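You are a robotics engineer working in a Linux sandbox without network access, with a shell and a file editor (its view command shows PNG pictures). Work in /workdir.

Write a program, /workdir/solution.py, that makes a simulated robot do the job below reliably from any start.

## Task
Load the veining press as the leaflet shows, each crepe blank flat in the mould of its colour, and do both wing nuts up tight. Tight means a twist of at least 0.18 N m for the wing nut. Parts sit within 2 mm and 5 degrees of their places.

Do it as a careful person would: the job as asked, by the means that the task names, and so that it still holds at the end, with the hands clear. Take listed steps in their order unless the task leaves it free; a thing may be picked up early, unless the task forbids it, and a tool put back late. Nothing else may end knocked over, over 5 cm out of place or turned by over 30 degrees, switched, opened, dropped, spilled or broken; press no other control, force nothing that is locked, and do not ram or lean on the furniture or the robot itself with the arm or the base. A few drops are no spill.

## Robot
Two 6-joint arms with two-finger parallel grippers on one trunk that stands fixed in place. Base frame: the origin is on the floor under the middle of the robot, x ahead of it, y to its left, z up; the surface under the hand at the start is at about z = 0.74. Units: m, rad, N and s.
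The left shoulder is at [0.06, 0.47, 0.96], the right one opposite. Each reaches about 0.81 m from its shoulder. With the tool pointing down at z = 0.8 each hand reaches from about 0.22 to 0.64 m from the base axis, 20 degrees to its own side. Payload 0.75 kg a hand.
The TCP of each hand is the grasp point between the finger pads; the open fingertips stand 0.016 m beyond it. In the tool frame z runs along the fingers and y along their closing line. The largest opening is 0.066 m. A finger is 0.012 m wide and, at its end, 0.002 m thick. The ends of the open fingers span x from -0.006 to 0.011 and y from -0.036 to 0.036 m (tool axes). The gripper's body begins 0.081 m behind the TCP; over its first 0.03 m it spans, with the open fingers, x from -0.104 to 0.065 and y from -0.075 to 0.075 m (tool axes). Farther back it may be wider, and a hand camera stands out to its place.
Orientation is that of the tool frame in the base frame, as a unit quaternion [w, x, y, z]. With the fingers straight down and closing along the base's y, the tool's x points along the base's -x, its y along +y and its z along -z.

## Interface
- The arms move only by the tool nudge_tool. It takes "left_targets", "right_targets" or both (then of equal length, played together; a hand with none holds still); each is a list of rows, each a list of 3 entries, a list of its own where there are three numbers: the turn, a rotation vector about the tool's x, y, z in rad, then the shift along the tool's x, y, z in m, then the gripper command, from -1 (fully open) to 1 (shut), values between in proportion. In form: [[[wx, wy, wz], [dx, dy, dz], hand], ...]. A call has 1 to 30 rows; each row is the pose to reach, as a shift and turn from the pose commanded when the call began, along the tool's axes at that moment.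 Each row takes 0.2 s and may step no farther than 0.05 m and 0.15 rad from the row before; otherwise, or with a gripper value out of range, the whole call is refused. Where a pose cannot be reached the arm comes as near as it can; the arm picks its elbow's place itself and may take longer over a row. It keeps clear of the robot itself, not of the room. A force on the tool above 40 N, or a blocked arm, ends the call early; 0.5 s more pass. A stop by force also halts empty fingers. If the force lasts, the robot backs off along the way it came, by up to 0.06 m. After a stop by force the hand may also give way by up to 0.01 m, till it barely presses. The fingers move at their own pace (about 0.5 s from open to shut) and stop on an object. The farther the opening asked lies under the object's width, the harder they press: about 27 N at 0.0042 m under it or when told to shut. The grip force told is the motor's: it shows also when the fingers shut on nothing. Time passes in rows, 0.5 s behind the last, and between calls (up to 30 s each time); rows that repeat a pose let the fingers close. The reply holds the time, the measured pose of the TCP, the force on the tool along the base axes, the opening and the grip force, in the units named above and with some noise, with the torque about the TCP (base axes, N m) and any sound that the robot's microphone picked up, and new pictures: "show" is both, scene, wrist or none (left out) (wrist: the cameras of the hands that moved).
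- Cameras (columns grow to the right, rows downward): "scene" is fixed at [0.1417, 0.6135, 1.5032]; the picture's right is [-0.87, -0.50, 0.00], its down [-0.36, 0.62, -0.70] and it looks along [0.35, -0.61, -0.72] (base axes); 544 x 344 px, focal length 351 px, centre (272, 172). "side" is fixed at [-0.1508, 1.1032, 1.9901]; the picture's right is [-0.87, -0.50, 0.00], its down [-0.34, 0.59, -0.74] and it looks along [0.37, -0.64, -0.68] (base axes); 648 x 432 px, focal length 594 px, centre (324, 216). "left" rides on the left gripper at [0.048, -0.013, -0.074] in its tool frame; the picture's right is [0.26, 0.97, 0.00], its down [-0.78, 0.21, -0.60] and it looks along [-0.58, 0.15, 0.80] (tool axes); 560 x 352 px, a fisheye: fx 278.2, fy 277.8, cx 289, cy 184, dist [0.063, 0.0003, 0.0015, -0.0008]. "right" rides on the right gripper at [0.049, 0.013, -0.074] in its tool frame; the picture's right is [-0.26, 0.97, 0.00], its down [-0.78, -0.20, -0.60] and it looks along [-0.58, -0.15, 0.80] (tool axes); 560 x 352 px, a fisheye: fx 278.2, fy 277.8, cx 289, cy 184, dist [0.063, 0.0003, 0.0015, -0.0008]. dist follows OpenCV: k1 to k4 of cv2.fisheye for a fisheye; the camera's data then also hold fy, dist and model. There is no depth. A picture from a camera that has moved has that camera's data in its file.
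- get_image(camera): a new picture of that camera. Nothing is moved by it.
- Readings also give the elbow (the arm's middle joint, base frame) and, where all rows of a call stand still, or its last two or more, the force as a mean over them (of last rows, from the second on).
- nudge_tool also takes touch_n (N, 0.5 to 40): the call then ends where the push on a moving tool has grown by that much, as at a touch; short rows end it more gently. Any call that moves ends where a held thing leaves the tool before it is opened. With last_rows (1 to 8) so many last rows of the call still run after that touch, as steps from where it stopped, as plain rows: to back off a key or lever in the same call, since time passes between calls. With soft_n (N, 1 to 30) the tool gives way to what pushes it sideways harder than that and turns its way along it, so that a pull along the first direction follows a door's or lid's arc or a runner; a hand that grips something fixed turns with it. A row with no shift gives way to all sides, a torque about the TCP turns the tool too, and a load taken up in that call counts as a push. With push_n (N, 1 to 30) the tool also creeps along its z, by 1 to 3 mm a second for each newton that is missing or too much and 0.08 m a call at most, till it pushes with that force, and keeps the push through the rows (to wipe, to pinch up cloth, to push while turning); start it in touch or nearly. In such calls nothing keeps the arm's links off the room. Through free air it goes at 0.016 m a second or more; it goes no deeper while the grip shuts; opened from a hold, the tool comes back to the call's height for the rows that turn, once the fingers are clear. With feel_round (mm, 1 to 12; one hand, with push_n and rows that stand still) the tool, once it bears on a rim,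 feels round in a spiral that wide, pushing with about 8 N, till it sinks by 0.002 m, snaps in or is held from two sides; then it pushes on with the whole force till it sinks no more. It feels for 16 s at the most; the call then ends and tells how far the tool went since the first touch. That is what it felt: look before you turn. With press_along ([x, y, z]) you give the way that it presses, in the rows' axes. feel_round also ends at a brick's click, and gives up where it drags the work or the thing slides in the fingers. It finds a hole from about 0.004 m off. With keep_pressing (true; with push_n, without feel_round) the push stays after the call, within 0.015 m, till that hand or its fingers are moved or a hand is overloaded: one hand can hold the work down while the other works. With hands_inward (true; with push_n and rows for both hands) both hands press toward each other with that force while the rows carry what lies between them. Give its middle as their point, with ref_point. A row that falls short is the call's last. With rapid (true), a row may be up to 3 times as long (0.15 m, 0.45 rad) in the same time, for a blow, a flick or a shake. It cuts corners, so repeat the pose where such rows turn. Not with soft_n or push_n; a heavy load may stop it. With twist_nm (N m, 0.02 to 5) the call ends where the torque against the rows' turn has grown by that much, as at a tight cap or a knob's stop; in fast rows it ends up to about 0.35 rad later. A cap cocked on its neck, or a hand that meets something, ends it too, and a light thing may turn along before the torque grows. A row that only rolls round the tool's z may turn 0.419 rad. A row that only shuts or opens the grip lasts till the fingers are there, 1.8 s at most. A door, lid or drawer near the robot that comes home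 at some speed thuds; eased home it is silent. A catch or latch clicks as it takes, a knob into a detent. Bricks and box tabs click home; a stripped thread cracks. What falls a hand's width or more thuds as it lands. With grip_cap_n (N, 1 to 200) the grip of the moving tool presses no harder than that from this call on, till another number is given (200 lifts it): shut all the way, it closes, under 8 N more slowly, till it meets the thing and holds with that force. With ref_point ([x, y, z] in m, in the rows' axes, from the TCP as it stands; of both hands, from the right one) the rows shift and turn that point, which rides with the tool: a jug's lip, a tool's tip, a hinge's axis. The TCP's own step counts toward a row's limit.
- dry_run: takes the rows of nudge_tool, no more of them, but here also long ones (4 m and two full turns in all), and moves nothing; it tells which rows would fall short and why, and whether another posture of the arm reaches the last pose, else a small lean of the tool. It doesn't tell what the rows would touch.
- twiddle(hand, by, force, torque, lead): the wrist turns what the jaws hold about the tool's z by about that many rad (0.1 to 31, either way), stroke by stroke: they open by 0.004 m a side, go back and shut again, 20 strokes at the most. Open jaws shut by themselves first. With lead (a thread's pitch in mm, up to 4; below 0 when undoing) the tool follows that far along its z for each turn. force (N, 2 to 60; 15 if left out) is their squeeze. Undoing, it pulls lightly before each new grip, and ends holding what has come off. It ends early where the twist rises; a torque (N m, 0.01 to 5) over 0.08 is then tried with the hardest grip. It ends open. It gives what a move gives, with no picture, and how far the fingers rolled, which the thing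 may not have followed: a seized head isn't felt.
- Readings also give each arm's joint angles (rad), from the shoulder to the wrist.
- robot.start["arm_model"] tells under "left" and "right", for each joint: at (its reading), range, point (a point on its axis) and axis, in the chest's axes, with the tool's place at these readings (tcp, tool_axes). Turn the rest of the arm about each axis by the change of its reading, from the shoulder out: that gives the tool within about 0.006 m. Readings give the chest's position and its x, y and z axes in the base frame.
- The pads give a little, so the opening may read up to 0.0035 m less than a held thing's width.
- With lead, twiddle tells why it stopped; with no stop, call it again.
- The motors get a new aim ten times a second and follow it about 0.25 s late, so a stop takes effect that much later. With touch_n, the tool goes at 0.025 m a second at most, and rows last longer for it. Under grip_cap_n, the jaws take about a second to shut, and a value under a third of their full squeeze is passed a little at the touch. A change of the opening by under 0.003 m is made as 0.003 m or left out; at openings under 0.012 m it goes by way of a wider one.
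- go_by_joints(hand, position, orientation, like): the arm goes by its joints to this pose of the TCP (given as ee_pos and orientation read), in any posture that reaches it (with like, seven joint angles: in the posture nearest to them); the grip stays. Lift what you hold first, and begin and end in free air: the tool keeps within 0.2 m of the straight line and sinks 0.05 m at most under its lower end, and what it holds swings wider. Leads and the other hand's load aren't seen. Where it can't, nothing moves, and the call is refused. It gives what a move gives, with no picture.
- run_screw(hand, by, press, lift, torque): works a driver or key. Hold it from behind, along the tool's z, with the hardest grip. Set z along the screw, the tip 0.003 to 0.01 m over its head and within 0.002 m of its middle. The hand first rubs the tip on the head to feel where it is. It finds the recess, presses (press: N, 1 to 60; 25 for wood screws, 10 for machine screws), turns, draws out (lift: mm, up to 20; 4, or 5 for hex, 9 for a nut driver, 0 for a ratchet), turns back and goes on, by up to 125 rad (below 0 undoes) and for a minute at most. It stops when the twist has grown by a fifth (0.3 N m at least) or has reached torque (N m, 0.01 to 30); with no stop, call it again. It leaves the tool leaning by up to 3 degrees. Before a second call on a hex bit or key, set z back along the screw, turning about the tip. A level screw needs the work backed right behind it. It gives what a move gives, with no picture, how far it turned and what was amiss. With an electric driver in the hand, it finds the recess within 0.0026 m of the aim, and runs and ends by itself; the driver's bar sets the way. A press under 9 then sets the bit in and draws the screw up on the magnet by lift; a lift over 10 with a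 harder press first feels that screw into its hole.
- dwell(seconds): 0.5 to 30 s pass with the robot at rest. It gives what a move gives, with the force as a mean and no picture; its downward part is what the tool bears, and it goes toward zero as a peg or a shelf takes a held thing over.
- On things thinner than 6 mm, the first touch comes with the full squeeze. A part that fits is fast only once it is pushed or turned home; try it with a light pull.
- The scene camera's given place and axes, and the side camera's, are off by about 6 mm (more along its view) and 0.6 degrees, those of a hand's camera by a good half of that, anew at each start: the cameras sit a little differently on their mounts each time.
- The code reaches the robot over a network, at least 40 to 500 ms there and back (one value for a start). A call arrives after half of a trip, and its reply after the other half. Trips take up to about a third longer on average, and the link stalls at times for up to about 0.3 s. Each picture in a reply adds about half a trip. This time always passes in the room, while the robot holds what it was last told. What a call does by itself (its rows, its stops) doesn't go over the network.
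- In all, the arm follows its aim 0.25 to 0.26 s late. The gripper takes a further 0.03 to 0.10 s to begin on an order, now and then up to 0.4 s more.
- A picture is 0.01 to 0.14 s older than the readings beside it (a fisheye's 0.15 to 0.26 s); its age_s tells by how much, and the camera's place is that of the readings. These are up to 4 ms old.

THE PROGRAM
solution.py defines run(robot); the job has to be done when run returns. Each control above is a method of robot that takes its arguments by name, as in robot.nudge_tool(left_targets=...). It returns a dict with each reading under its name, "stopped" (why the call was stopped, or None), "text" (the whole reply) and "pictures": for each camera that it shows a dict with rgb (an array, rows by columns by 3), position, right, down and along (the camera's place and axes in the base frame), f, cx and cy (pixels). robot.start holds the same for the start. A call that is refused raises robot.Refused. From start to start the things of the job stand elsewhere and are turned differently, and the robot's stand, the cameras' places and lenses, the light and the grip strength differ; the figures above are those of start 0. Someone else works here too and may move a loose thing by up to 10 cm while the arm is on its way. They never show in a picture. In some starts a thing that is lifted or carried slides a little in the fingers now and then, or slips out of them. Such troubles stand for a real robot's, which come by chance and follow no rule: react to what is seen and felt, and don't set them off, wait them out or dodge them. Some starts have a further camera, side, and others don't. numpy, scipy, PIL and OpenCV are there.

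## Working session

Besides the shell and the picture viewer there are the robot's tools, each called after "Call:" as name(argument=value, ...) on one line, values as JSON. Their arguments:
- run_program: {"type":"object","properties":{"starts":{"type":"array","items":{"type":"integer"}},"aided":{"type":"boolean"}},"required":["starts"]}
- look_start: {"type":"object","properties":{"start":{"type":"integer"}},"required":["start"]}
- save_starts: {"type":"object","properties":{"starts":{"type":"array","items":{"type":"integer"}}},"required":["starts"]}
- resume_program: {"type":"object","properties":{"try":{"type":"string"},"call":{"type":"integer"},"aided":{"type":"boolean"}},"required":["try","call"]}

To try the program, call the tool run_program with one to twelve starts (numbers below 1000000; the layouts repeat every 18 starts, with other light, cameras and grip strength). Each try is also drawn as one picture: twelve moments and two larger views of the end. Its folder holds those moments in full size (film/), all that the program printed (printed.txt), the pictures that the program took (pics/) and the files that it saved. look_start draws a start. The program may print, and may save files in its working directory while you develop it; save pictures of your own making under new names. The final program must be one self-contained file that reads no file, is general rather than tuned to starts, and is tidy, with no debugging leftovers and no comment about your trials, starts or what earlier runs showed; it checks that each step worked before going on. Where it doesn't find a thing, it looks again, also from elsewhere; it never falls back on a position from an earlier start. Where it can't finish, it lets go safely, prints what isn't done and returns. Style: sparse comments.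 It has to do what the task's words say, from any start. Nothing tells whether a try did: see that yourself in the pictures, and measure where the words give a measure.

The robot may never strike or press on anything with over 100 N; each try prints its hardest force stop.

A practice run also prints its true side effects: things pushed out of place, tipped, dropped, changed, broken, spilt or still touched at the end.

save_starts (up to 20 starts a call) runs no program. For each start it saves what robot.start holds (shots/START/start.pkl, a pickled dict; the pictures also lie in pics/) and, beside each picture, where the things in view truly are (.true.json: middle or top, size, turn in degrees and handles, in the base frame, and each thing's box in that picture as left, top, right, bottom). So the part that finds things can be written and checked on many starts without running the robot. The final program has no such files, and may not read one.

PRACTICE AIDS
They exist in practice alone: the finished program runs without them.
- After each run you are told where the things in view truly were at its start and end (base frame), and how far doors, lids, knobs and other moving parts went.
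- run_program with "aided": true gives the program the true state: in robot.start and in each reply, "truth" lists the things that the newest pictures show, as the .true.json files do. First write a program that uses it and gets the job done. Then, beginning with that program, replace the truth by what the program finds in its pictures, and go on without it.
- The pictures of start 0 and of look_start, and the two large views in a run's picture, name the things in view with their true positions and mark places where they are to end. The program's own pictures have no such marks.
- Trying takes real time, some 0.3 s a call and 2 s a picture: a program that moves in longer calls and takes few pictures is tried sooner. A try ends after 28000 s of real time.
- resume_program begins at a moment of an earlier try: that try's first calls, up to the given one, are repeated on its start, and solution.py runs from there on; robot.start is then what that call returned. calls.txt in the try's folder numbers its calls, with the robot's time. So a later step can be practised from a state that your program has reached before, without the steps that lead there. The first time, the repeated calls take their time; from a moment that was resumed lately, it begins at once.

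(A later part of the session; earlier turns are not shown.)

```bash
cd /workdir; cat src/p1_base.py src/p2_arm.py
```

```text
"""Loads the veining press in the leaflet's order and does both wing nuts up tight."""
import contextlib
import functools
import itertools

import cv2
import numpy as np
from scipy.spatial.transform import Rotation

TABLE = 0.74
BOARD_TOP = TABLE + 0.018
X, Y, Z = np.eye(3)


class Trouble(Exception):
    """A step did not work."""


class NotFound(Trouble):
    """A thing was not seen anywhere."""


# ---------------------------------------------------------------- geometry

def turn(vector):
    vector = np.asarray(vector, float)
    angle = np.sqrt(vector @ vector)
    if angle < 1e-12:
        return np.eye(3)
    x, y, z = vector / angle
    k = np.array([[0, -z, y], [z, 0, -x], [-y, x, 0]])
    return np.eye(3) + np.sin(angle) * k + (1 - np.cos(angle)) * k @ k


def rotvec(matrix):
    return Rotation.from_matrix(matrix[:3, :3]).as_rotvec()


def frame(position=(0, 0, 0), axes=np.eye(3)):
    pose = np.eye(4)
    pose[:3, :3], pose[:3, 3] = axes, position
    return pose


def flat(x, y, z, yaw):
    return frame((x, y, z), turn(yaw * Z))


def twist(vector):
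    return frame(vector[:3], turn(vector[3:6]))


def inverse(pose):
    return frame(-pose[:3, 3] @ pose[:3, :3], pose[:3, :3].T)


def apply(pose, points):
    return np.asarray(points, float) @ pose[:3, :3].T + pose[:3, 3]


def shifted(pose, shift):
    return frame(pose[:3, 3] + shift, pose[:3, :3])


def turned(pose, vector, about):
    """The pose after a turn about a point, both given in the base frame."""
    r = turn(vector)
    return frame(about + r @ (pose[:3, 3] - about), r @ pose[:3, :3])


def nudged(pose, change, axes):
    """The pose after a shift along some axes and a turn about them."""
    return shifted(turned(pose, axes @ change[3:], pose[:3, 3]), axes @ change[:3])


def blend(start, end, part):
    axes = start[:3, :3] @ turn(part * rotvec(inverse(start) @ end))
    return frame(start[:3, 3] + part * (end[:3, 3] - start[:3, 3]), axes)


def apart(a, b):
    """Distance and angle between two poses."""
    return np.linalg.norm(a[:3, 3] - b[:3, 3]), np.linalg.norm(rotvec(inverse(a) @ b))


def yaw_of(pose):
    return np.arctan2(pose[1, 0], pose[0, 0])


def tilt_of(pose):
    return np.arccos(np.clip(pose[2, 2], -1, 1))


def heading(angle):
    return np.array([np.cos(angle), np.sin(angle), 0])


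def unit(vector):
    return vector / np.linalg.norm(vector, axis=-1, keepdims=True)


def cheapest_first(options):
    return [option for _, option in sorted(options, key=lambda option: option[0])]


def wrap(angle, period=2 * np.pi):
    return (angle + period / 2) % period - period / 2


def pointing(yaw, pitch=0.0, slope=0.0):
    """Axes of a tool that points down with its camera looking along yaw.

    Pitch swings the fingertips forward about the closing line, slope swings them to the left.
    """
    return turn(yaw * Z) @ turn(slope * X) @ turn(-pitch * Y) @ np.diag([-1.0, 1, -1])


# ---------------------------------------------------------------- arm model

UPPER_ARM, FOREARM, HAND, KINK = 0.30585, 0.3, 0.19974, 0.19595
FINGERTIP, WIDEST, STRETCH = 0.016, 0.066, 0.597
LOWEST = np.array([-2.9, -1.7, 0.46, -2.9, 0.12, -2.98])
HIGHEST = np.array([2.9, 1.205, 2.9, 2.9, 2.13, 2.98])
SAG = np.array([0, 2.9, 2.2, 3.0, 3.0, 0]) * 1e-3
FRICTION = np.array([5.5, 1.5, 3.0, 4.5, 5.0, 6.0]) * 1e-3
FRICTION_PER_LOAD = np.array([0, 1.5, 1.2, 1.5, 1.5, 0]) * 1e-3
JOG_SCATTER = np.array([1.2, 1.5, 1.8, 1.2, 1.2, 1.2]) * 1e-3

# What is calibrated: joint zeros, the camera's seat, its lens, and the arm's mount.
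JOINTS, CAMERA, LENS, MOUNT = slice(0, 6), slice(6, 12), slice(12, 15), slice(15, 21)
ERROR_SPREAD = np.r_[0.002, 0.02, 0.02, 0.04, 0.04, 0.06, [0.004] * 3, [0.007] * 3,
                     2.5, 2.5, 0.005, 1e-6, 1e-6, 0.003, 0.01, 0.01, 1e-6]


def chain(shoulder, q):
    """Points on the joints' axes, the axes, and the pose of the TCP."""
    waist = turn(q[0] * Z)
    elbow = shoulder + UPPER_ARM * (waist @ turn((q[1] + KINK) * Y))[:, 2]
    forearm = waist @ turn((q[1] + q[2]) * Y)
    wrist = elbow + FOREARM * forearm[:, 2]
    rolled = forearm @ turn(q[3] * Z)
    tool = rolled @ turn(q[4] * Y) @ turn(q[5] * Z)
    points = np.array([shoulder, shoulder, elbow, wrist, wrist, wrist])
    axes = np.array([Z, waist[:, 1], waist[:, 1], forearm[:, 2], rolled[:, 1], tool[:, 2]])
    return points, axes, frame(wrist + HAND * tool[:, 2], tool)


def forward(shoulder, q):
    return chain(shoulder, q)[2]


def jacobian(shoulder, q, point):
    points, axes, _ = chain(shoulder, q)
    return np.vstack([np.cross(axes, point - points).T, axes.T])


def solve_joints(shoulder, pose):
    wrist = pose[:3, 3] - HAND * pose[:3, 2] - shoulder
    cosine = (wrist @ wrist - UPPER_ARM ** 2 - FOREARM ** 2) / (2 * UPPER_ARM * FOREARM)
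    bend = np.arccos(np.clip(cosine, -1, 1))
    waist = np.arctan2(wrist[1], wrist[0])
    lift = (np.arctan2(np.hypot(wrist[0], wrist[1]), wrist[2]) - KINK
            - np.arctan2(FOREARM * np.sin(bend), UPPER_ARM + FOREARM * np.cos(bend)))
    m = (turn(waist * Z) @ turn((lift + bend + KINK) * Y)).T @ pose[:3, :3]
    return np.array([waist, lift, bend + KINK, np.arctan2(m[1, 2], m[0, 2]),
                     np.arccos(np.clip(m[2, 2], -1, 1)), np.arctan2(m[2, 1], -m[2, 0])])


def gravity_load(shoulder, q):
    points, axes, tool = chain(shoulder, q)
    hand = points[3] + 0.09 * tool[:3, 2] - 0.015 * tool[:3, 0]
    load = np.zeros(6)
    for centre, mass, joints in ((points[1:3].mean(0), 0.8, 2), (points[2:4].mean(0), 0.7, 3), (hand, 0.9, 6)):
        load[:joints] += (axes * np.cross(centre - points, -9.81 * mass * Z)).sum(1)[:joints]
    return load


class Arm:
    """One arm, steered joint by joint so that sag, friction and joint offsets can be made up for."""

    def __init__(self, robot, side):
        self.robot, self.side = robot, side
        self.sign = 1 if side == "left" else -1
        self.shoulder = np.array([0.06, 0.47 * self.sign, 0.96])
        self.joint_signs = np.array([-1, 1, 1, -1, 1, -1]) if side == "left" else np.ones(6)
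        self.errors = np.zeros(len(ERROR_SPREAD))
        self.groups = []
        self.table_tones = None
        self.trim = np.zeros(6)
        self.width, self.pressing = WIDEST, 0
        self.read(robot.start)
        self.goal, self.aim = self.q.copy(), self.q.copy()
        self.seat = inverse(self.pose) @ camera_of(robot.start["pictures"][side])
        self.view = None
        self.held, self.pinched = None, 0.0

    def read(self, reply):
        self.reply = reply
        w, x, y, z = reply[self.side + "_orientation"]
        told = frame(reply[self.side + "_ee_pos"], Rotation.from_quat([x, y, z, w]).as_matrix())
        q = np.delete(reply[self.side + "_joint angles"], 2) * self.joint_signs
        pose = forward(self.shoulder, q)
        weights = np.repeat([1 / 0.00006, 1 / 0.0006], 3)
        miss = np.r_[told[:3, 3] - pose[:3, 3], rotvec(told @ inverse(pose))] * weights
        j = jacobian(self.shoulder, q, pose[:3, 3]) * weights[:, None]
        self.q = q + np.linalg.solve(j.T @ j + np.eye(6) / 0.0004 ** 2, j.T @ miss)
        self.opening = reply[self.side + "_opening"]

    def mount(self, errors):
        foot = np.r_[self.shoulder[:2], TABLE]
        return frame(foot) @ twist(errors[MOUNT]) @ frame(-foot)

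    def placed(self, q, errors=None):
        """Where the tool truly is at these readings."""
        errors = self.errors if errors is None else errors
        return self.mount(errors) @ forward(self.shoulder, q + errors[JOINTS])

    @property
    def pose(self):
        return self.placed(self.q)

    @property
    def target(self):
        return self.placed(self.goal)

    def joints(self, pose):
        return solve_joints(self.shoulder, inverse(self.mount(self.errors)) @ pose) - self.errors[JOINTS]

    def reaches(self, pose, margin=0.0):
        q = self.joints(pose)
        return all(np.all((LOWEST + margin < v) & (v < HIGHEST - margin)) for v in (q, q + self.errors[JOINTS]))

    def resting(self, q):
        """The aim that holds the joints here with no load on their friction."""
        load = gravity_load(self.shoulder, q)
        if self.pressing:
            load += self.pressing * jacobian(self.shoulder, q, forward(self.shoulder, q)[:3, 3])[2]
        return q - SAG * load - self.trim

    def drag(self, q):
        return FRICTION + FRICTION_PER_LOAD * abs(gravity_load(self.shoulder, q))

    def send(self, aims, **options):
        """Plays joint aims as rows. Returns False if the robot ended a call early."""
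        steps = []
        for aim in aims:
            last = steps[-1] if steps else self.aim
            distance, angle = apart(forward(self.shoulder, last), forward(self.shoulder, aim))
            count = int(max(distance / 0.044, angle / 0.135)) + 1
            steps += [last + (aim - last) * (k + 1) / count for k in range(count)]
        for first in range(0, len(steps), 30):
            part = steps[first:first + 30]
            origin = inverse(forward(self.shoulder, self.aim))
            moves = [origin @ forward(self.shoulder, aim) for aim in part]
            if not self.call([(rotvec(m), m[:3, 3]) for m in moves], part[-1], **options):
                return False
        return True

    def call(self, moves, aim, **options):
        grip = float(np.clip(1 - 2 * self.width / WIDEST, -1, 1))
        rows = [[[float(v) for v in spin], [float(v) for v in shift], grip] for spin, shift in moves]
        self.read(self.robot.nudge_tool(**{self.side + "_targets": rows}, **options))
        self.aim = aim
        if self.reply["stopped"] or "out of reach" in self.reply["text"]:
            self.goal, self.aim = self.q.copy(), self.resting(self.q)
            return False
        return True

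    def follow(self, path, ease=True, **options):
        """Runs through joint readings, each aim set ahead against the friction, and eases off at the end."""
        aims = []
        for q in path:
            aims.append(self.resting(q) + self.drag(q) * np.clip((q - self.goal) / 3e-4, -1, 1))
            self.goal = q
        return self.send(aims + [self.resting(self.goal)] * ease, **options)

    def between(self, start, end):
        """Joint readings along a straight line."""
        distance, angle = apart(start, end)
        count = int(max(distance / 0.01, angle / 0.05)) + 1
        return [self.joints(blend(start, end, (k + 1) / count)) for k in range(count)]

    def run_through(self, path, step=0.04, **options):
        """Follows a path at so much a row, starting and ending gently."""
        path = np.array([self.goal] + list(path))
        poses = [forward(self.shoulder, q) for q in path]
        lengths = np.cumsum([0] + [max(d, a * 0.32) + 1e-7 for d, a in map(apart, poses, poses[1:])])
        for count in range(1, 400):
            speeds = np.minimum(step, np.minimum(0.012 * np.arange(1, count + 1), 0.003 * np.arange(count, 0, -1) ** 1.6))
            if speeds.sum() >= lengths[-1]:
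                break
        marks = np.cumsum(speeds) * lengths[-1] / speeds.sum()
        return self.follow(np.array([np.interp(marks, lengths, joint) for joint in path.T]).T, **options)

    def line(self, pose, step=0.04, **options):
        if not self.reaches(pose, -0.02):
            raise Trouble(f"the {self.side} arm does not reach")
        return self.run_through(self.between(self.target, pose), step, **options)

    def settle(self, pose, within=0.001, points=((0, 0, FINGERTIP),), tries=8, height=0.5):
        """Jogs the joints, the wrist's rather than the others, till some points of the tool are at their places."""
        gain, last, weights = np.array([1, 1.25, 1, 1, 1, 1]), np.zeros(6), np.array([1, 1, height])
        for left in range(tries, -1, -1):
            now = apply(self.pose, points)
            off, askew = (apply(pose, points) - now) * weights, rotvec(pose @ inverse(self.pose))
            if np.linalg.norm(off, axis=1).max() < within and np.linalg.norm(askew) < 0.02 or not left:
                break
            slopes = [jacobian(self.shoulder, self.q, point) for point in now]
            rows = np.vstack([j[:3] * weights[:, None] for j in slopes] + [0.03 * slopes[0][3:]])
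            wanted, options = np.r_[off.ravel(), 0.03 * askew], []
            for chosen in itertools.product((0, 1), repeat=6):
                step = np.linalg.solve((rows * chosen).T @ (rows * chosen) + 1e-5 * np.eye(6), (rows * chosen).T @ wanted)
                options.append((np.sum((rows @ step - wanted) ** 2) + np.sum((rows * chosen * JOG_SCATTER) ** 2), step))
            step = cheapest_first(options)[0]
            way = np.sign(step)
            gain, last = gain + 0.15 * (way * last > 0) - 0.1 * (way * last < 0), way
            goal = self.q + step
            if not self.send([self.resting(goal) + gain * way * self.drag(goal), self.resting(goal)]):
                break
            self.trim += 0.1 * abs(way) * np.clip(self.q - goal, -0.005, 0.005)
        self.goal = self.q.copy()
        return np.linalg.norm(off, axis=1).max()

    def push(self, force):
        """Presses straight down on what the tool touches; with no force, stops pressing."""
        self.goal, self.pressing = self.q.copy(), force
        self.send([(self.aim + self.resting(self.q)) / 2, self.resting(self.q)])

    def roll(self, angle, step=0.3, **options):
        """Turns the last joint alone. Returns False if that was stopped."""
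        count = int(abs(angle) / step) + 1
        self.goal = self.goal + angle * np.eye(6)[5]
        moves = [(angle * (k + 1) / count * Z, 0 * Z) for k in range(count)]
        return self.call(moves, self.aim + angle * np.eye(6)[5], **options)

    @property
    def torque(self):
        """What resists a clockwise turn of the downward tool."""
        return self.reply[self.side + "_torque"][2]

    def grip(self, width, force=200):
        self.width, self.view = width, None
        return self.send([self.aim] * 2, grip_cap_n=force)

    def look(self):
        """A picture taken while the arm stood still."""
        for _ in range(4):
            before = self.pose
            self.send([self.aim], show="wrist")
            distance, angle = apart(before, self.pose)
            if distance < 0.0004 and angle < 0.0015:
                break
        self.view = View(self.reply["pictures"][self.side], self)
        return self.view

    def resync(self):
        """Makes the robot's commanded pose known again. Only for free air."""
        aim = self.resting(self.q)
        pose = forward(self.shoulder, aim)
        x, y, z, w = Rotation.from_matrix(pose[:3, :3]).as_quat()
        like = np.insert(aim * self.joint_signs, 2, 0)
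        self.read(self.robot.go_by_joints(hand=self.side, position=pose[:3, 3].tolist(),
                                          orientation=[float(v) for v in (w, x, y, z)], like=like.tolist()))
        self.goal, self.aim = self.q.copy(), aim
```

```bash
cd /workdir; cat src/p3_vision.py
```

```text
# ---------------------------------------------------------------- pictures

# Redness and yellowness beyond the table's, from log ratios of the channels: lowest and highest of each.
COLOURS = {
    "green": ((-1.0, -0.38), (-0.15, 0.7)),
    "pink": ((0.12, 0.6), (-0.75, -0.22)),
    "blue": ((-0.6, -0.2), (-0.8, -0.3)),
    "lime": ((-3.0, -0.7), (0.9, 6.0)),
    "magenta": ((0.8, 5.0), (-2.5, -0.45)),
    "orange": ((0.02, 0.17), (-0.12, 0.45)),
    "pale": ((-0.1, -0.022), (-0.17, 0.07)),
    "steel": ((-0.2, 0.05), (-0.55, -0.17)),
    "brass": ((-0.8, 0.2), (0.36, 6.0)),
    "gleam": ((-0.4, -0.11), (-0.12, 0.6)),
}
SHINY = ("steel", "brass")


def sample(image, pixels):
    shape, row = pixels.shape[:-1], pixels.reshape(-1, 2).astype(np.float32)
    grid = np.pad(row, ((0, -len(row) % 512), (0, 0))).reshape(-1, 512, 2)
    values = cv2.remap(image, grid[..., 0], grid[..., 1], cv2.INTER_LINEAR, borderMode=cv2.BORDER_CONSTANT)
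    return values.reshape((-1,) + image.shape[2:])[:len(row)].reshape(shape + image.shape[2:])


def camera_of(picture):
    u, _, v = np.linalg.svd(np.array([picture["right"], picture["down"], picture["along"]], float).T)
    return frame(picture["position"], u @ v)


class View:
    """A picture from a hand camera. Its place follows the arm's calibration."""

    def __init__(self, picture, arm):
        self.arm, self.q = arm, arm.q.copy()
        self.focal = np.array([picture["f"], picture.get("fy", picture["f"])])
        self.centre = np.array([picture["cx"], picture["cy"]], float)
        self.bend = np.array(picture["dist"], float)
        rgb = np.asarray(picture["rgb"], np.float32)
        logs = np.log(cv2.GaussianBlur(rgb, (0, 0), 1.0) + 4)
        tones = np.dstack([logs[..., 0] - logs[..., 1], logs[..., 1] - logs[..., 2], logs.max(2)])
        if arm.table_tones is None:
            wood = (tones[..., 2] > 4.2) & (tones[..., 0] > 0.04) & (tones[..., 1] > 0.15)
            arm.table_tones = np.median(tones[wood], 0)
        self.tones = tones - arm.table_tones
        self.tones[..., 0] -= 0.3 * self.tones[..., 1]
        self.clear, self.glaring = self.not_fingers(), rgb[..., :2].min(2) > 235
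        red_green, green_blue, brightness = arm.table_tones
        white = np.exp(brightness - np.cumsum([0, red_green - 0.17, green_blue - 0.32]))
        self.image = cv2.GaussianBlur(rgb, (0, 0), 0.7) / white.astype(np.float32)
        self.tints = 2 * (self.image - self.image.mean(2, keepdims=True))

    def not_fingers(self):
        dark = (self.tones[..., 2] < -0.85).astype(np.uint8)
        _, labels = cv2.connectedComponents(dark)
        thick = cv2.erode((self.tones[..., 2] < -1.2).astype(np.uint8), np.ones((19, 19), np.uint8)) > 0
        fingers = np.isin(labels, np.unique(labels[thick])) & (dark > 0)
        clear = cv2.erode(1 - fingers.astype(np.float32), np.ones((7, 7), np.uint8))
        clear[:3], clear[-3:], clear[:, :3], clear[:, -3:] = 0, 0, 0, 0
        return clear

    def hand(self, errors=None):
        return self.arm.placed(self.q, errors)

    def place(self, errors=None):
        errors = self.arm.errors if errors is None else errors
        return self.hand(errors) @ self.arm.seat @ twist(errors[CAMERA])

    def pixels(self, local, errors=None):
        """Where points, given in the camera's frame, lie in the picture."""
        lens = (self.arm.errors if errors is None else errors)[LENS]
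        radius = np.maximum(np.hypot(local[..., 0], local[..., 1]), 1e-9)
        angle = np.minimum(np.arctan2(radius, local[..., 2]), 1.5)
        bent = angle * np.polyval(np.r_[self.bend[::-1], 1], angle ** 2)
        return self.centre + lens[:2] + self.focal * (1 + lens[2]) * local[..., :2] * (bent / radius)[..., None]

    def project(self, points):
        return self.pixels(apply(inverse(self.place()), points))

    def sight(self, pixel):
        """The direction in which a pixel looks."""
        lens = self.arm.errors[LENS]
        flat_offset = (pixel - self.centre - lens[:2]) / (self.focal * (1 + lens[2])) + 1e-9
        angle = bent = np.linalg.norm(flat_offset)
        for _ in range(6):
            angle = bent / np.polyval(np.r_[self.bend[::-1], 1], angle ** 2)
        return self.place()[:3, :3] @ np.r_[np.sin(angle) * flat_offset / bent, np.cos(angle)]

    def sees(self, points):
        return sample(self.clear, self.project(points)) > 0.99

    def paint(self, points, clear):
        """Marks the part of the picture that some points span as in sight or as hidden."""
        hull = cv2.convexHull(np.round(self.project(points)).astype(np.int32))
        cv2.fillConvexPoly(self.clear, hull, clear)
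        cv2.polylines(self.clear, [hull], True, clear, 9)

    def likeness(self, colour):
        """From 0 to 1 for each pixel."""
        result = np.clip((self.tones[..., 2] + 1.3) / 0.3, 0, 1)
        for channel, (low, high) in enumerate(COLOURS[colour]):
            value, blur = self.tones[..., channel], 0.1 * min(high - low, 1.5)
            result = result * np.clip(np.minimum(value - low, high - value) / (2 * blur) + 0.5, 0, 1)
        return result.astype(np.float32)

    def edges_near(self, edges, pose, reach, image):
        """Finds the picture's edge across each edge point: pixels, normals, and which were seen and found."""
        relative = inverse(self.place()) @ pose
        at = self.pixels(apply(relative, edges[:, :3]))
        along = unit(self.pixels(apply(relative, edges[:, :3] + 1e-4 * edges[:, 3:])) - at + 1e-9)
        across = along[:, ::-1] * [1, -1]
        steps = np.arange(-reach - 1, reach + 1.01, 0.5)
        profile = sum(sample(image, (at + k * along)[:, None] + steps[:, None] * across[:, None]) for k in (-1, 0, 1))
        slope = np.linalg.norm(profile[:, 2:] - profile[:, :-2], axis=2) / 3
        steps, rows = steps[1:-1], np.arange(len(at))
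        peak = np.pad((slope[:, 1:-1] >= slope[:, :-2]) & (slope[:, 1:-1] >= slope[:, 2:]), ((0, 0), (1, 1)))
        best = np.argmax((peak * slope * np.exp(-0.5 * (steps / reach) ** 2))[:, 1:-1], 1) + 1
        before, top, after = (slope[rows, best + k] for k in (-1, 0, 1))
        offset = steps[best] + 0.25 * np.clip((before - after) / np.minimum(before - 2 * top + after, -1e-6), -2, 2)
        found = at + offset[:, None] * across
        seen = (sample(self.clear, at) > 0.99) & (sample(self.clear, found) > 0.99)
        return found, across, seen, seen & peak[rows, best] & (top > 0.02)


# ---------------------------------------------------------------- shapes

STUD_SPACING, STUD_RADIUS, STUD_TIP, STUD_HEIGHT = 0.132, 0.0039, 0.0031, 0.096
BASE, PLATE, POCKET = 0.022, 0.014, 0.004
STUDS = np.array([[STUD_SPACING / 2, 0, 0], [-STUD_SPACING / 2, 0, 0]])


def rim(corners, z, step=0.003):
    """Points and tangents along a closed outline."""
    parts = []
    for start, end in zip(corners, np.roll(corners, -1, 0)):
        count = max(int(np.linalg.norm(end - start) / step), 1)
        points = start + (end - start) * ((np.arange(count) + 0.5) / count)[:, None]
        parts.append(np.c_[points, np.full(count, z), np.tile(unit(end - start), (count, 1)), np.zeros(count)])
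    return np.vstack(parts)


def rectangle(length, width):
    return np.array([[1, 1], [-1, 1], [-1, -1], [1, -1]]) * [length / 2, width / 2]


def circle(radius, x=0.0, count=24):
    angles = np.arange(count) * 2 * np.pi / count
    return np.c_[x + radius * np.cos(angles), radius * np.sin(angles)]


def lens(length, width):
    x = np.linspace(-1, 1, 15)[:-1]
    half = np.c_[x * length / 2, (1 - x ** 2) * width / 2]
    return np.vstack([half, -half])


class Shape:
    """A flat-topped thing. Its frame lies in the middle of its underside, with x along it."""

    def __init__(self, name, colour, outline, height, marks=(), period=np.pi):
        self.name, self.colour, self.outline, self.height, self.period = name, colour, outline, height, period
        self.length, self.width = np.ptp(outline, axis=0)
        self.rims = np.vstack([rim(corners, height) for corners in (outline, *marks)])
        grid = np.mgrid[-1:1:25j, -1:1:9j].reshape(2, -1).T * [self.length / 2, self.width / 2] * 0.85
        inside = [cv2.pointPolygonTest((1e3 * outline).astype(np.float32), tuple(1.1e3 * p), False) > 0 for p in grid]
        self.face = np.c_[grid[inside], np.full(sum(inside), height)]
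        self.hull = np.vstack([rim(outline, z, 0.01)[:, :3] for z in (0, height)])
        self.lumps, self.holes = [self.hull], np.array([np.r_[mark.mean(0), 0] for mark in marks])

    def edges(self, eye):
        return self.rims


class Studs:
    """The steel parts of the press's studs over a stack, and the washers on them if there are any."""
    name, colour, period = "studs", "steel", np.pi

    def __init__(self, stack, feet=STUDS, washers=False):
        self.feet, self.stack, self.washers = feet, stack, washers
        self.heights = np.arange(max(stack + 0.005, 0.066), STUD_HEIGHT - 0.003, 0.0007)[:, None]

    def edges(self, eye):
        parts = []
        for stud in self.feet:
            sight = (eye - stud) * [1, 1, 0]
            angle = np.arccos(min(STUD_RADIUS / np.linalg.norm(sight), 1))
            for side in (1, -1):
                foot = stud + STUD_RADIUS * turn(side * angle * Z) @ unit(sight)
                parts.append(np.c_[foot + self.heights * Z, np.tile(Z, (len(self.heights), 1))])
            top = rim(circle(STUD_TIP, stud[0], 32), STUD_HEIGHT)
            parts.append(top[unit(top[:, :2] - stud[:2]) @ unit(sight[:2]) < (0.6 if self.washers else -0.4)])
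            if self.washers:
                parts.append(rim(circle(0.012, stud[0], 32), self.stack + 0.003))
        return np.vstack(parts)


HOLES = [circle(0.0045, x) for x in STUDS[:, 0]]
LEAF_MOULD = Shape("leaf mould", "green", rectangle(0.16, 0.05), PLATE, HOLES)
PETAL_MOULD = Shape("petal mould", "pink", rectangle(0.16, 0.05), PLATE, HOLES)
COVER_MOULD = Shape("cover mould", "blue", rectangle(0.16, 0.05), PLATE, HOLES)
PRESSURE_PLATE = Shape("pressure plate", "orange", rectangle(0.176, 0.052), PLATE, HOLES)
LEAF_BLANK = Shape("leaf blank", "lime", lens(0.084, 0.03), 0.0018)
PETAL_BLANK = Shape("petal blank", "magenta", lens(0.084, 0.03), 0.0018)
WASHERS = [Shape("washer", "steel", circle(0.012, count=40), 0.003, [circle(0.0044)], period=0) for _ in STUDS]
BOARD = Shape("blank board", "pale", rectangle(0.21, 0.27), 0.018)
PRESS = Shape("press base", "orange", rectangle(0.198, 0.088), BASE - 0.0013)

# Stands and pegs on the blank board: x, y, length, width, top.
BOARD_FITTINGS = ([(x, y, size, size, 0.031) for x in (0.06, -0.06) for y, size in ((-0.1, 0.018), (-0.035, 0.007))]
                  + [(0, y, 0.062, 0.013, 0.026) for y in (0.035, 0.1)])
STANDS = np.array([[0, 0.1, 0.026], [0, 0.035, 0.026], [-0.06, -0.1, 0.026], [0.06, -0.1, 0.026]])
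PEGS = np.array([[0.06, -0.035, 0.021], [-0.06, -0.035, 0.021]])
RACK_PARTS = [(0, 0, 0.2, 0.31, 0.018), (0.03, 0, 0.008, 0.3, 0.026), (-0.03, 0, 0.008, 0.3, 0.026)]


# ---------------------------------------------------------------- finding and measuring

def least_squares(misses, start, spread, scale, rounds=3, prior=None):
    """Robust Gauss-Newton; spread tells how far each unknown may be from its prior."""
    x = np.array(start, float)
    prior = x.copy() if prior is None else prior
    for _ in range(rounds):
        miss = misses(x)
        slopes = np.stack([(misses(x + 1e-3 * step) - miss) / 1e-3 for step in np.diag(spread)], 1)
        weights = 1 / (scale ** 2 + miss ** 2) / 4
        normal = slopes.T @ (slopes * weights[:, None]) + np.eye(len(x))
        x -= spread * np.linalg.solve(normal, slopes.T @ (weights * miss) + (x - prior) / spread)
    return x


class Sighting:
    """The edges of one shape as found in one view."""

    def __init__(self, shape, pose, view, reach):
        self.shape, self.view = shape, view
        edges = shape.edges(apply(inverse(pose), view.place()[:3, 3]))
        image = view.tints if isinstance(shape, Studs) and not shape.washers else view.image
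        found, across, seen, good = view.edges_near(edges, pose, reach, image)
        self.points, self.found, self.across = edges[good, :3], found[good], across[good]
        self.seen, self.total = seen.sum(), len(edges)

    def misses(self, relative, errors=None):
        return ((self.view.pixels(apply(relative, self.points), errors) - self.found) * self.across).sum(1)


LEVEL = np.array([0.02, 0.02, 1e-5, 1e-5, 1e-5, 0.2])
NEARLY_LEVEL = np.array([0.02, 0.02, 0.002, 0.015, 0.015, 0.2])
FREE = np.array([0.02, 0.02, 0.02, 0.1, 0.1, 0.2])
TUMBLED = np.repeat([0.005, 0.2], 3)
IN_HAND = np.array([0.01, 0.005, 0.005, 0.05, 0.1, 0.05])


def fit(shape, pose, views, spread=LEVEL, reaches=(10, 6, 3, 2, 1.5), axes=np.eye(3)):
    """Moves the pose till the shape's edges lie on those in the views. The spread is along the axes.

    Returns it with the share of the edges in sight that match, and the share in sight.
    """
    x = np.zeros(6)
    eyes = [inverse(view.place()) for view in views]
    for reach in reaches:
        sightings = [Sighting(shape, nudged(pose, x, axes), view, reach) for view in views]

        def misses(change):
            now = nudged(pose, change, axes)
            return np.concatenate([s.misses(eye @ now) for s, eye in zip(sightings, eyes)])

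        x = least_squares(misses, x, spread, 0.15 * reach, 2, np.zeros(6))
    seen = sum(s.seen for s in sightings)
    return nudged(pose, x, axes), (abs(misses(x)) < 0.8).sum() / max(seen, 10), seen / sum(s.total for s in sightings)


def like(pose, other, shape):
    """The same pose of a symmetric thing, turned to be nearest to another."""
    angle = yaw_of(inverse(pose) @ other)
    return pose @ flat(0, 0, 0, angle - wrap(angle, shape.period) if shape.period else angle)


def coloured(shape, pose, view):
    """How much of the shape's top has its colour, as far as it is in sight."""
    points = apply(pose, shape.face)
    seen = view.sees(points)
    return sample(view.likeness(shape.colour), view.project(points))[seen].sum() / max(seen.sum(), 10)


def held_pose(shape, view, seat):
    """Where a held thing is, also if it has slid or tipped between the pads; None if it isn't seen there."""
    best, middle, axes = (0, None), np.array([0, 0, FINGERTIP - 0.005]), view.hand()[:3, :3]
    if shape.colour in SHINY:
        gap = view.arm.opening / 2 - 0.003
        view.paint(apply(view.hand(), list(itertools.product((-0.025, 0.025), (-gap, gap), (0.005, 0.03)))), 1)
        tipping = 0.01 if shape in NUTS else 1
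        spread = IN_HAND * [1, 1, 0.01, tipping, tipping, 1]
        pose, matched, _ = fit(shape, view.hand() @ seat, [view], spread, (10, 6, 3, 2, 1.5), axes)
        best = matched + 0.15, pose
    slides = itertools.product((0, 0.003, 0.007), (0, 0.004, -0.004), (0, 1, -1, 2, -2, 4, -4))
    for down, along, tip in sorted(slides, key=lambda s: s[0] + abs(s[1]) + 0.002 * abs(s[2])):
        if best[0] > 0.87:
            break
        guess = shifted(turned(seat, tip * 0.004 / shape.length * Y, middle), (along, 0, down))
        pose, matched, seen = fit(shape, view.hand() @ guess, [view], IN_HAND, (6, 3, 2, 1.5), axes)
        if matched > best[0] and seen > 0.25 and (shape.colour in SHINY or coloured(shape, pose, view) > 0.5):
            best = matched, pose
    return best[1] if best[0] > 0.6 else None


def candidates(shape, view, near, radius, count=3):
    """Level poses within a radius of a point where the view shows a patch of the shape's size and colour."""
    cell = shape.length / 60 + 0.0004
    rim_width = max(0.008, 3 * cell)
    half = int((np.hypot(shape.length, shape.width) / 2 + rim_width) / cell) + 1
    steps = np.arange(-int(radius / cell) - half, int(radius / cell) + half + 1) * cell
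    grid = np.dstack([*np.meshgrid(near[0] + steps, near[1] + steps), np.full((len(steps),) * 2, near[2])])
    pixels = view.project(grid + shape.height / 2 * Z)
    votes = (2 * sample(view.likeness(shape.colour), pixels) - 1) * (sample(view.clear, pixels) > 0.99)
    scores, yaws = [], np.arange(0, shape.period + 1e-6, np.pi / 40)
    for yaw in yaws:
        inside = np.zeros((2 * half + 1,) * 2, np.uint8)
        corners = shape.outline @ turn(yaw * Z)[:2, :2].T / cell + half
        cv2.fillPoly(inside, [np.round(16 * corners).astype(np.int32)], 1, shift=4)
        around = (cv2.distanceTransform(1 - inside, cv2.DIST_L2, 3) <= rim_width / cell) - inside
        kernel = inside / inside.sum() - 0.6 * around / around.sum()
        scores.append(cv2.filter2D(votes.astype(np.float32), -1, kernel.astype(np.float32), borderType=cv2.BORDER_CONSTANT))
    best, which = np.max(scores, 0), np.argmax(scores, 0)
    best[(np.linalg.norm(grid - near, axis=2) > radius) | (best < cv2.dilate(best, np.ones((9, 9), np.uint8)))] = -1
    poses = []
    for _ in range(count):
        spot = np.unravel_index(np.argmax(best), best.shape)
        if best[spot] < 0.5:
            break
        poses.append(flat(*grid[spot], yaws[which[spot]]))
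        best[np.linalg.norm(grid - grid[spot], axis=2) < 0.6 * shape.width] = -1
    return poses


def detect(shape, view, near, radius, spread=NEARLY_LEVEL):
    """Poses of the shape in one view, the most certain first."""
    results = []
    for guess in candidates(shape, view, near, radius):
        away = unit((guess[:3, 3] - view.place()[:3, 3]) * [1, 1, 0])
        best = (0.5, None)
        for shift in (0 * away, away, -away, guess[:3, 0], -guess[:3, 0], guess[:3, 1], -guess[:3, 1]):
            pose, matched, seen = fit(shape, shifted(guess, 0.5 * max(shape.height, 0.004) * shift), [view], spread, (8, 5, 3, 2, 1.5))
            if matched > best[0] and seen > 0.4 and coloured(shape, pose, view) > 0.5:
                best = matched, pose
            if best[0] > 0.85:
                break
        if best[1] is not None:
            results.append((-best[0] - coloured(shape, best[1], view), best[1]))
    return cheapest_first(results)


def pose_in(shape, views, rough, spread=FREE):
    """The pose that several views show about at a rough one; None if there is none."""
    best = (0.5, None)
    for guess in [rough] + [pose for view in views for pose in detect(shape, view, rough[:3, 3], 0.03, spread)[:2]]:
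        pose, matched, seen = fit(shape, like(guess, rough, shape), views, spread, (6, 3, 2, 1.5))
        if matched > best[0] and seen > 0.4 and max(coloured(shape, pose, view) for view in views) > 0.5:
            best = matched, pose
    return best[1]


def bundle(arm, groups, scale):
    """Fits the arm's errors to groups [pose, sightings] of level things at rest."""
    size = len(ERROR_SPREAD)

    def level(k, x):
        dx, dy, dyaw = x[size + 3 * k:size + 3 * k + 3]
        return groups[k][0] @ flat(dx, dy, 0, dyaw)

    def misses(x):
        eyes = {view: inverse(view.place(x[:size])) for view in {s.view for _, group in groups for s in group}}
        return np.concatenate([s.misses(eyes[s.view] @ level(k, x), x[:size])
                               for k, (_, group) in enumerate(groups) for s in group])

    spread = np.r_[ERROR_SPREAD, [0.05, 0.05, 0.3] * len(groups)]
    start = np.r_[arm.errors, np.zeros(3 * len(groups))]
    x = least_squares(misses, start, spread, scale, 3, start * (spread < 1e-5))
    for k, pose in enumerate([level(k, x) for k in range(len(groups))]):
        groups[k][0] = pose
    arm.errors = x[:size]


def calibrate(arm, views, things):
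    """Calibrates from views of things, given as (shape, rough pose). Returns their poses, or None if they don't agree."""
    groups = []
    for shape, pose in things:
        found = [(view, detect(shape, view, pose[:3, 3], 0.07, NEARLY_LEVEL if arm.groups else FREE)) for view in views]
        group = [Sighting(shape, like(poses[0], pose, shape), view, 1.5) for view, poses in found if poses]
        groups.append([pose, group])
    if len({s.view for _, group in groups for s in group}) < 0.5 * len(views):
        return None
    before = arm.errors, [pose for pose, _ in arm.groups]
    for scale in (20, 4, 1):
        bundle(arm, arm.groups + groups, scale)
    for reach in (4, 2):
        for (shape, _), group in zip(things, groups):
            parts = [shape, Studs(BASE)] if shape is PRESS else [shape]
            group[1] = [Sighting(part, group[0], view, reach) for part in parts for view in views]
        bundle(arm, arm.groups + groups, 0.15 * reach)
    misses = np.concatenate([s.misses(inverse(s.view.place()) @ pose) for pose, group in groups for s in group])
    arm.typical = np.mean(abs(misses) < 0.8) * len(misses) / sum(s.seen for _, group in groups for s in group)
    if (abs(misses) < 0.8).sum() < 0.6 * sum(s.seen for _, group in groups for s in group):
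        arm.errors = before[0]
        for group, pose in zip(arm.groups, before[1]):
            group[0] = pose
        return None
    arm.groups += groups
    return [pose for pose, _ in groups]
```

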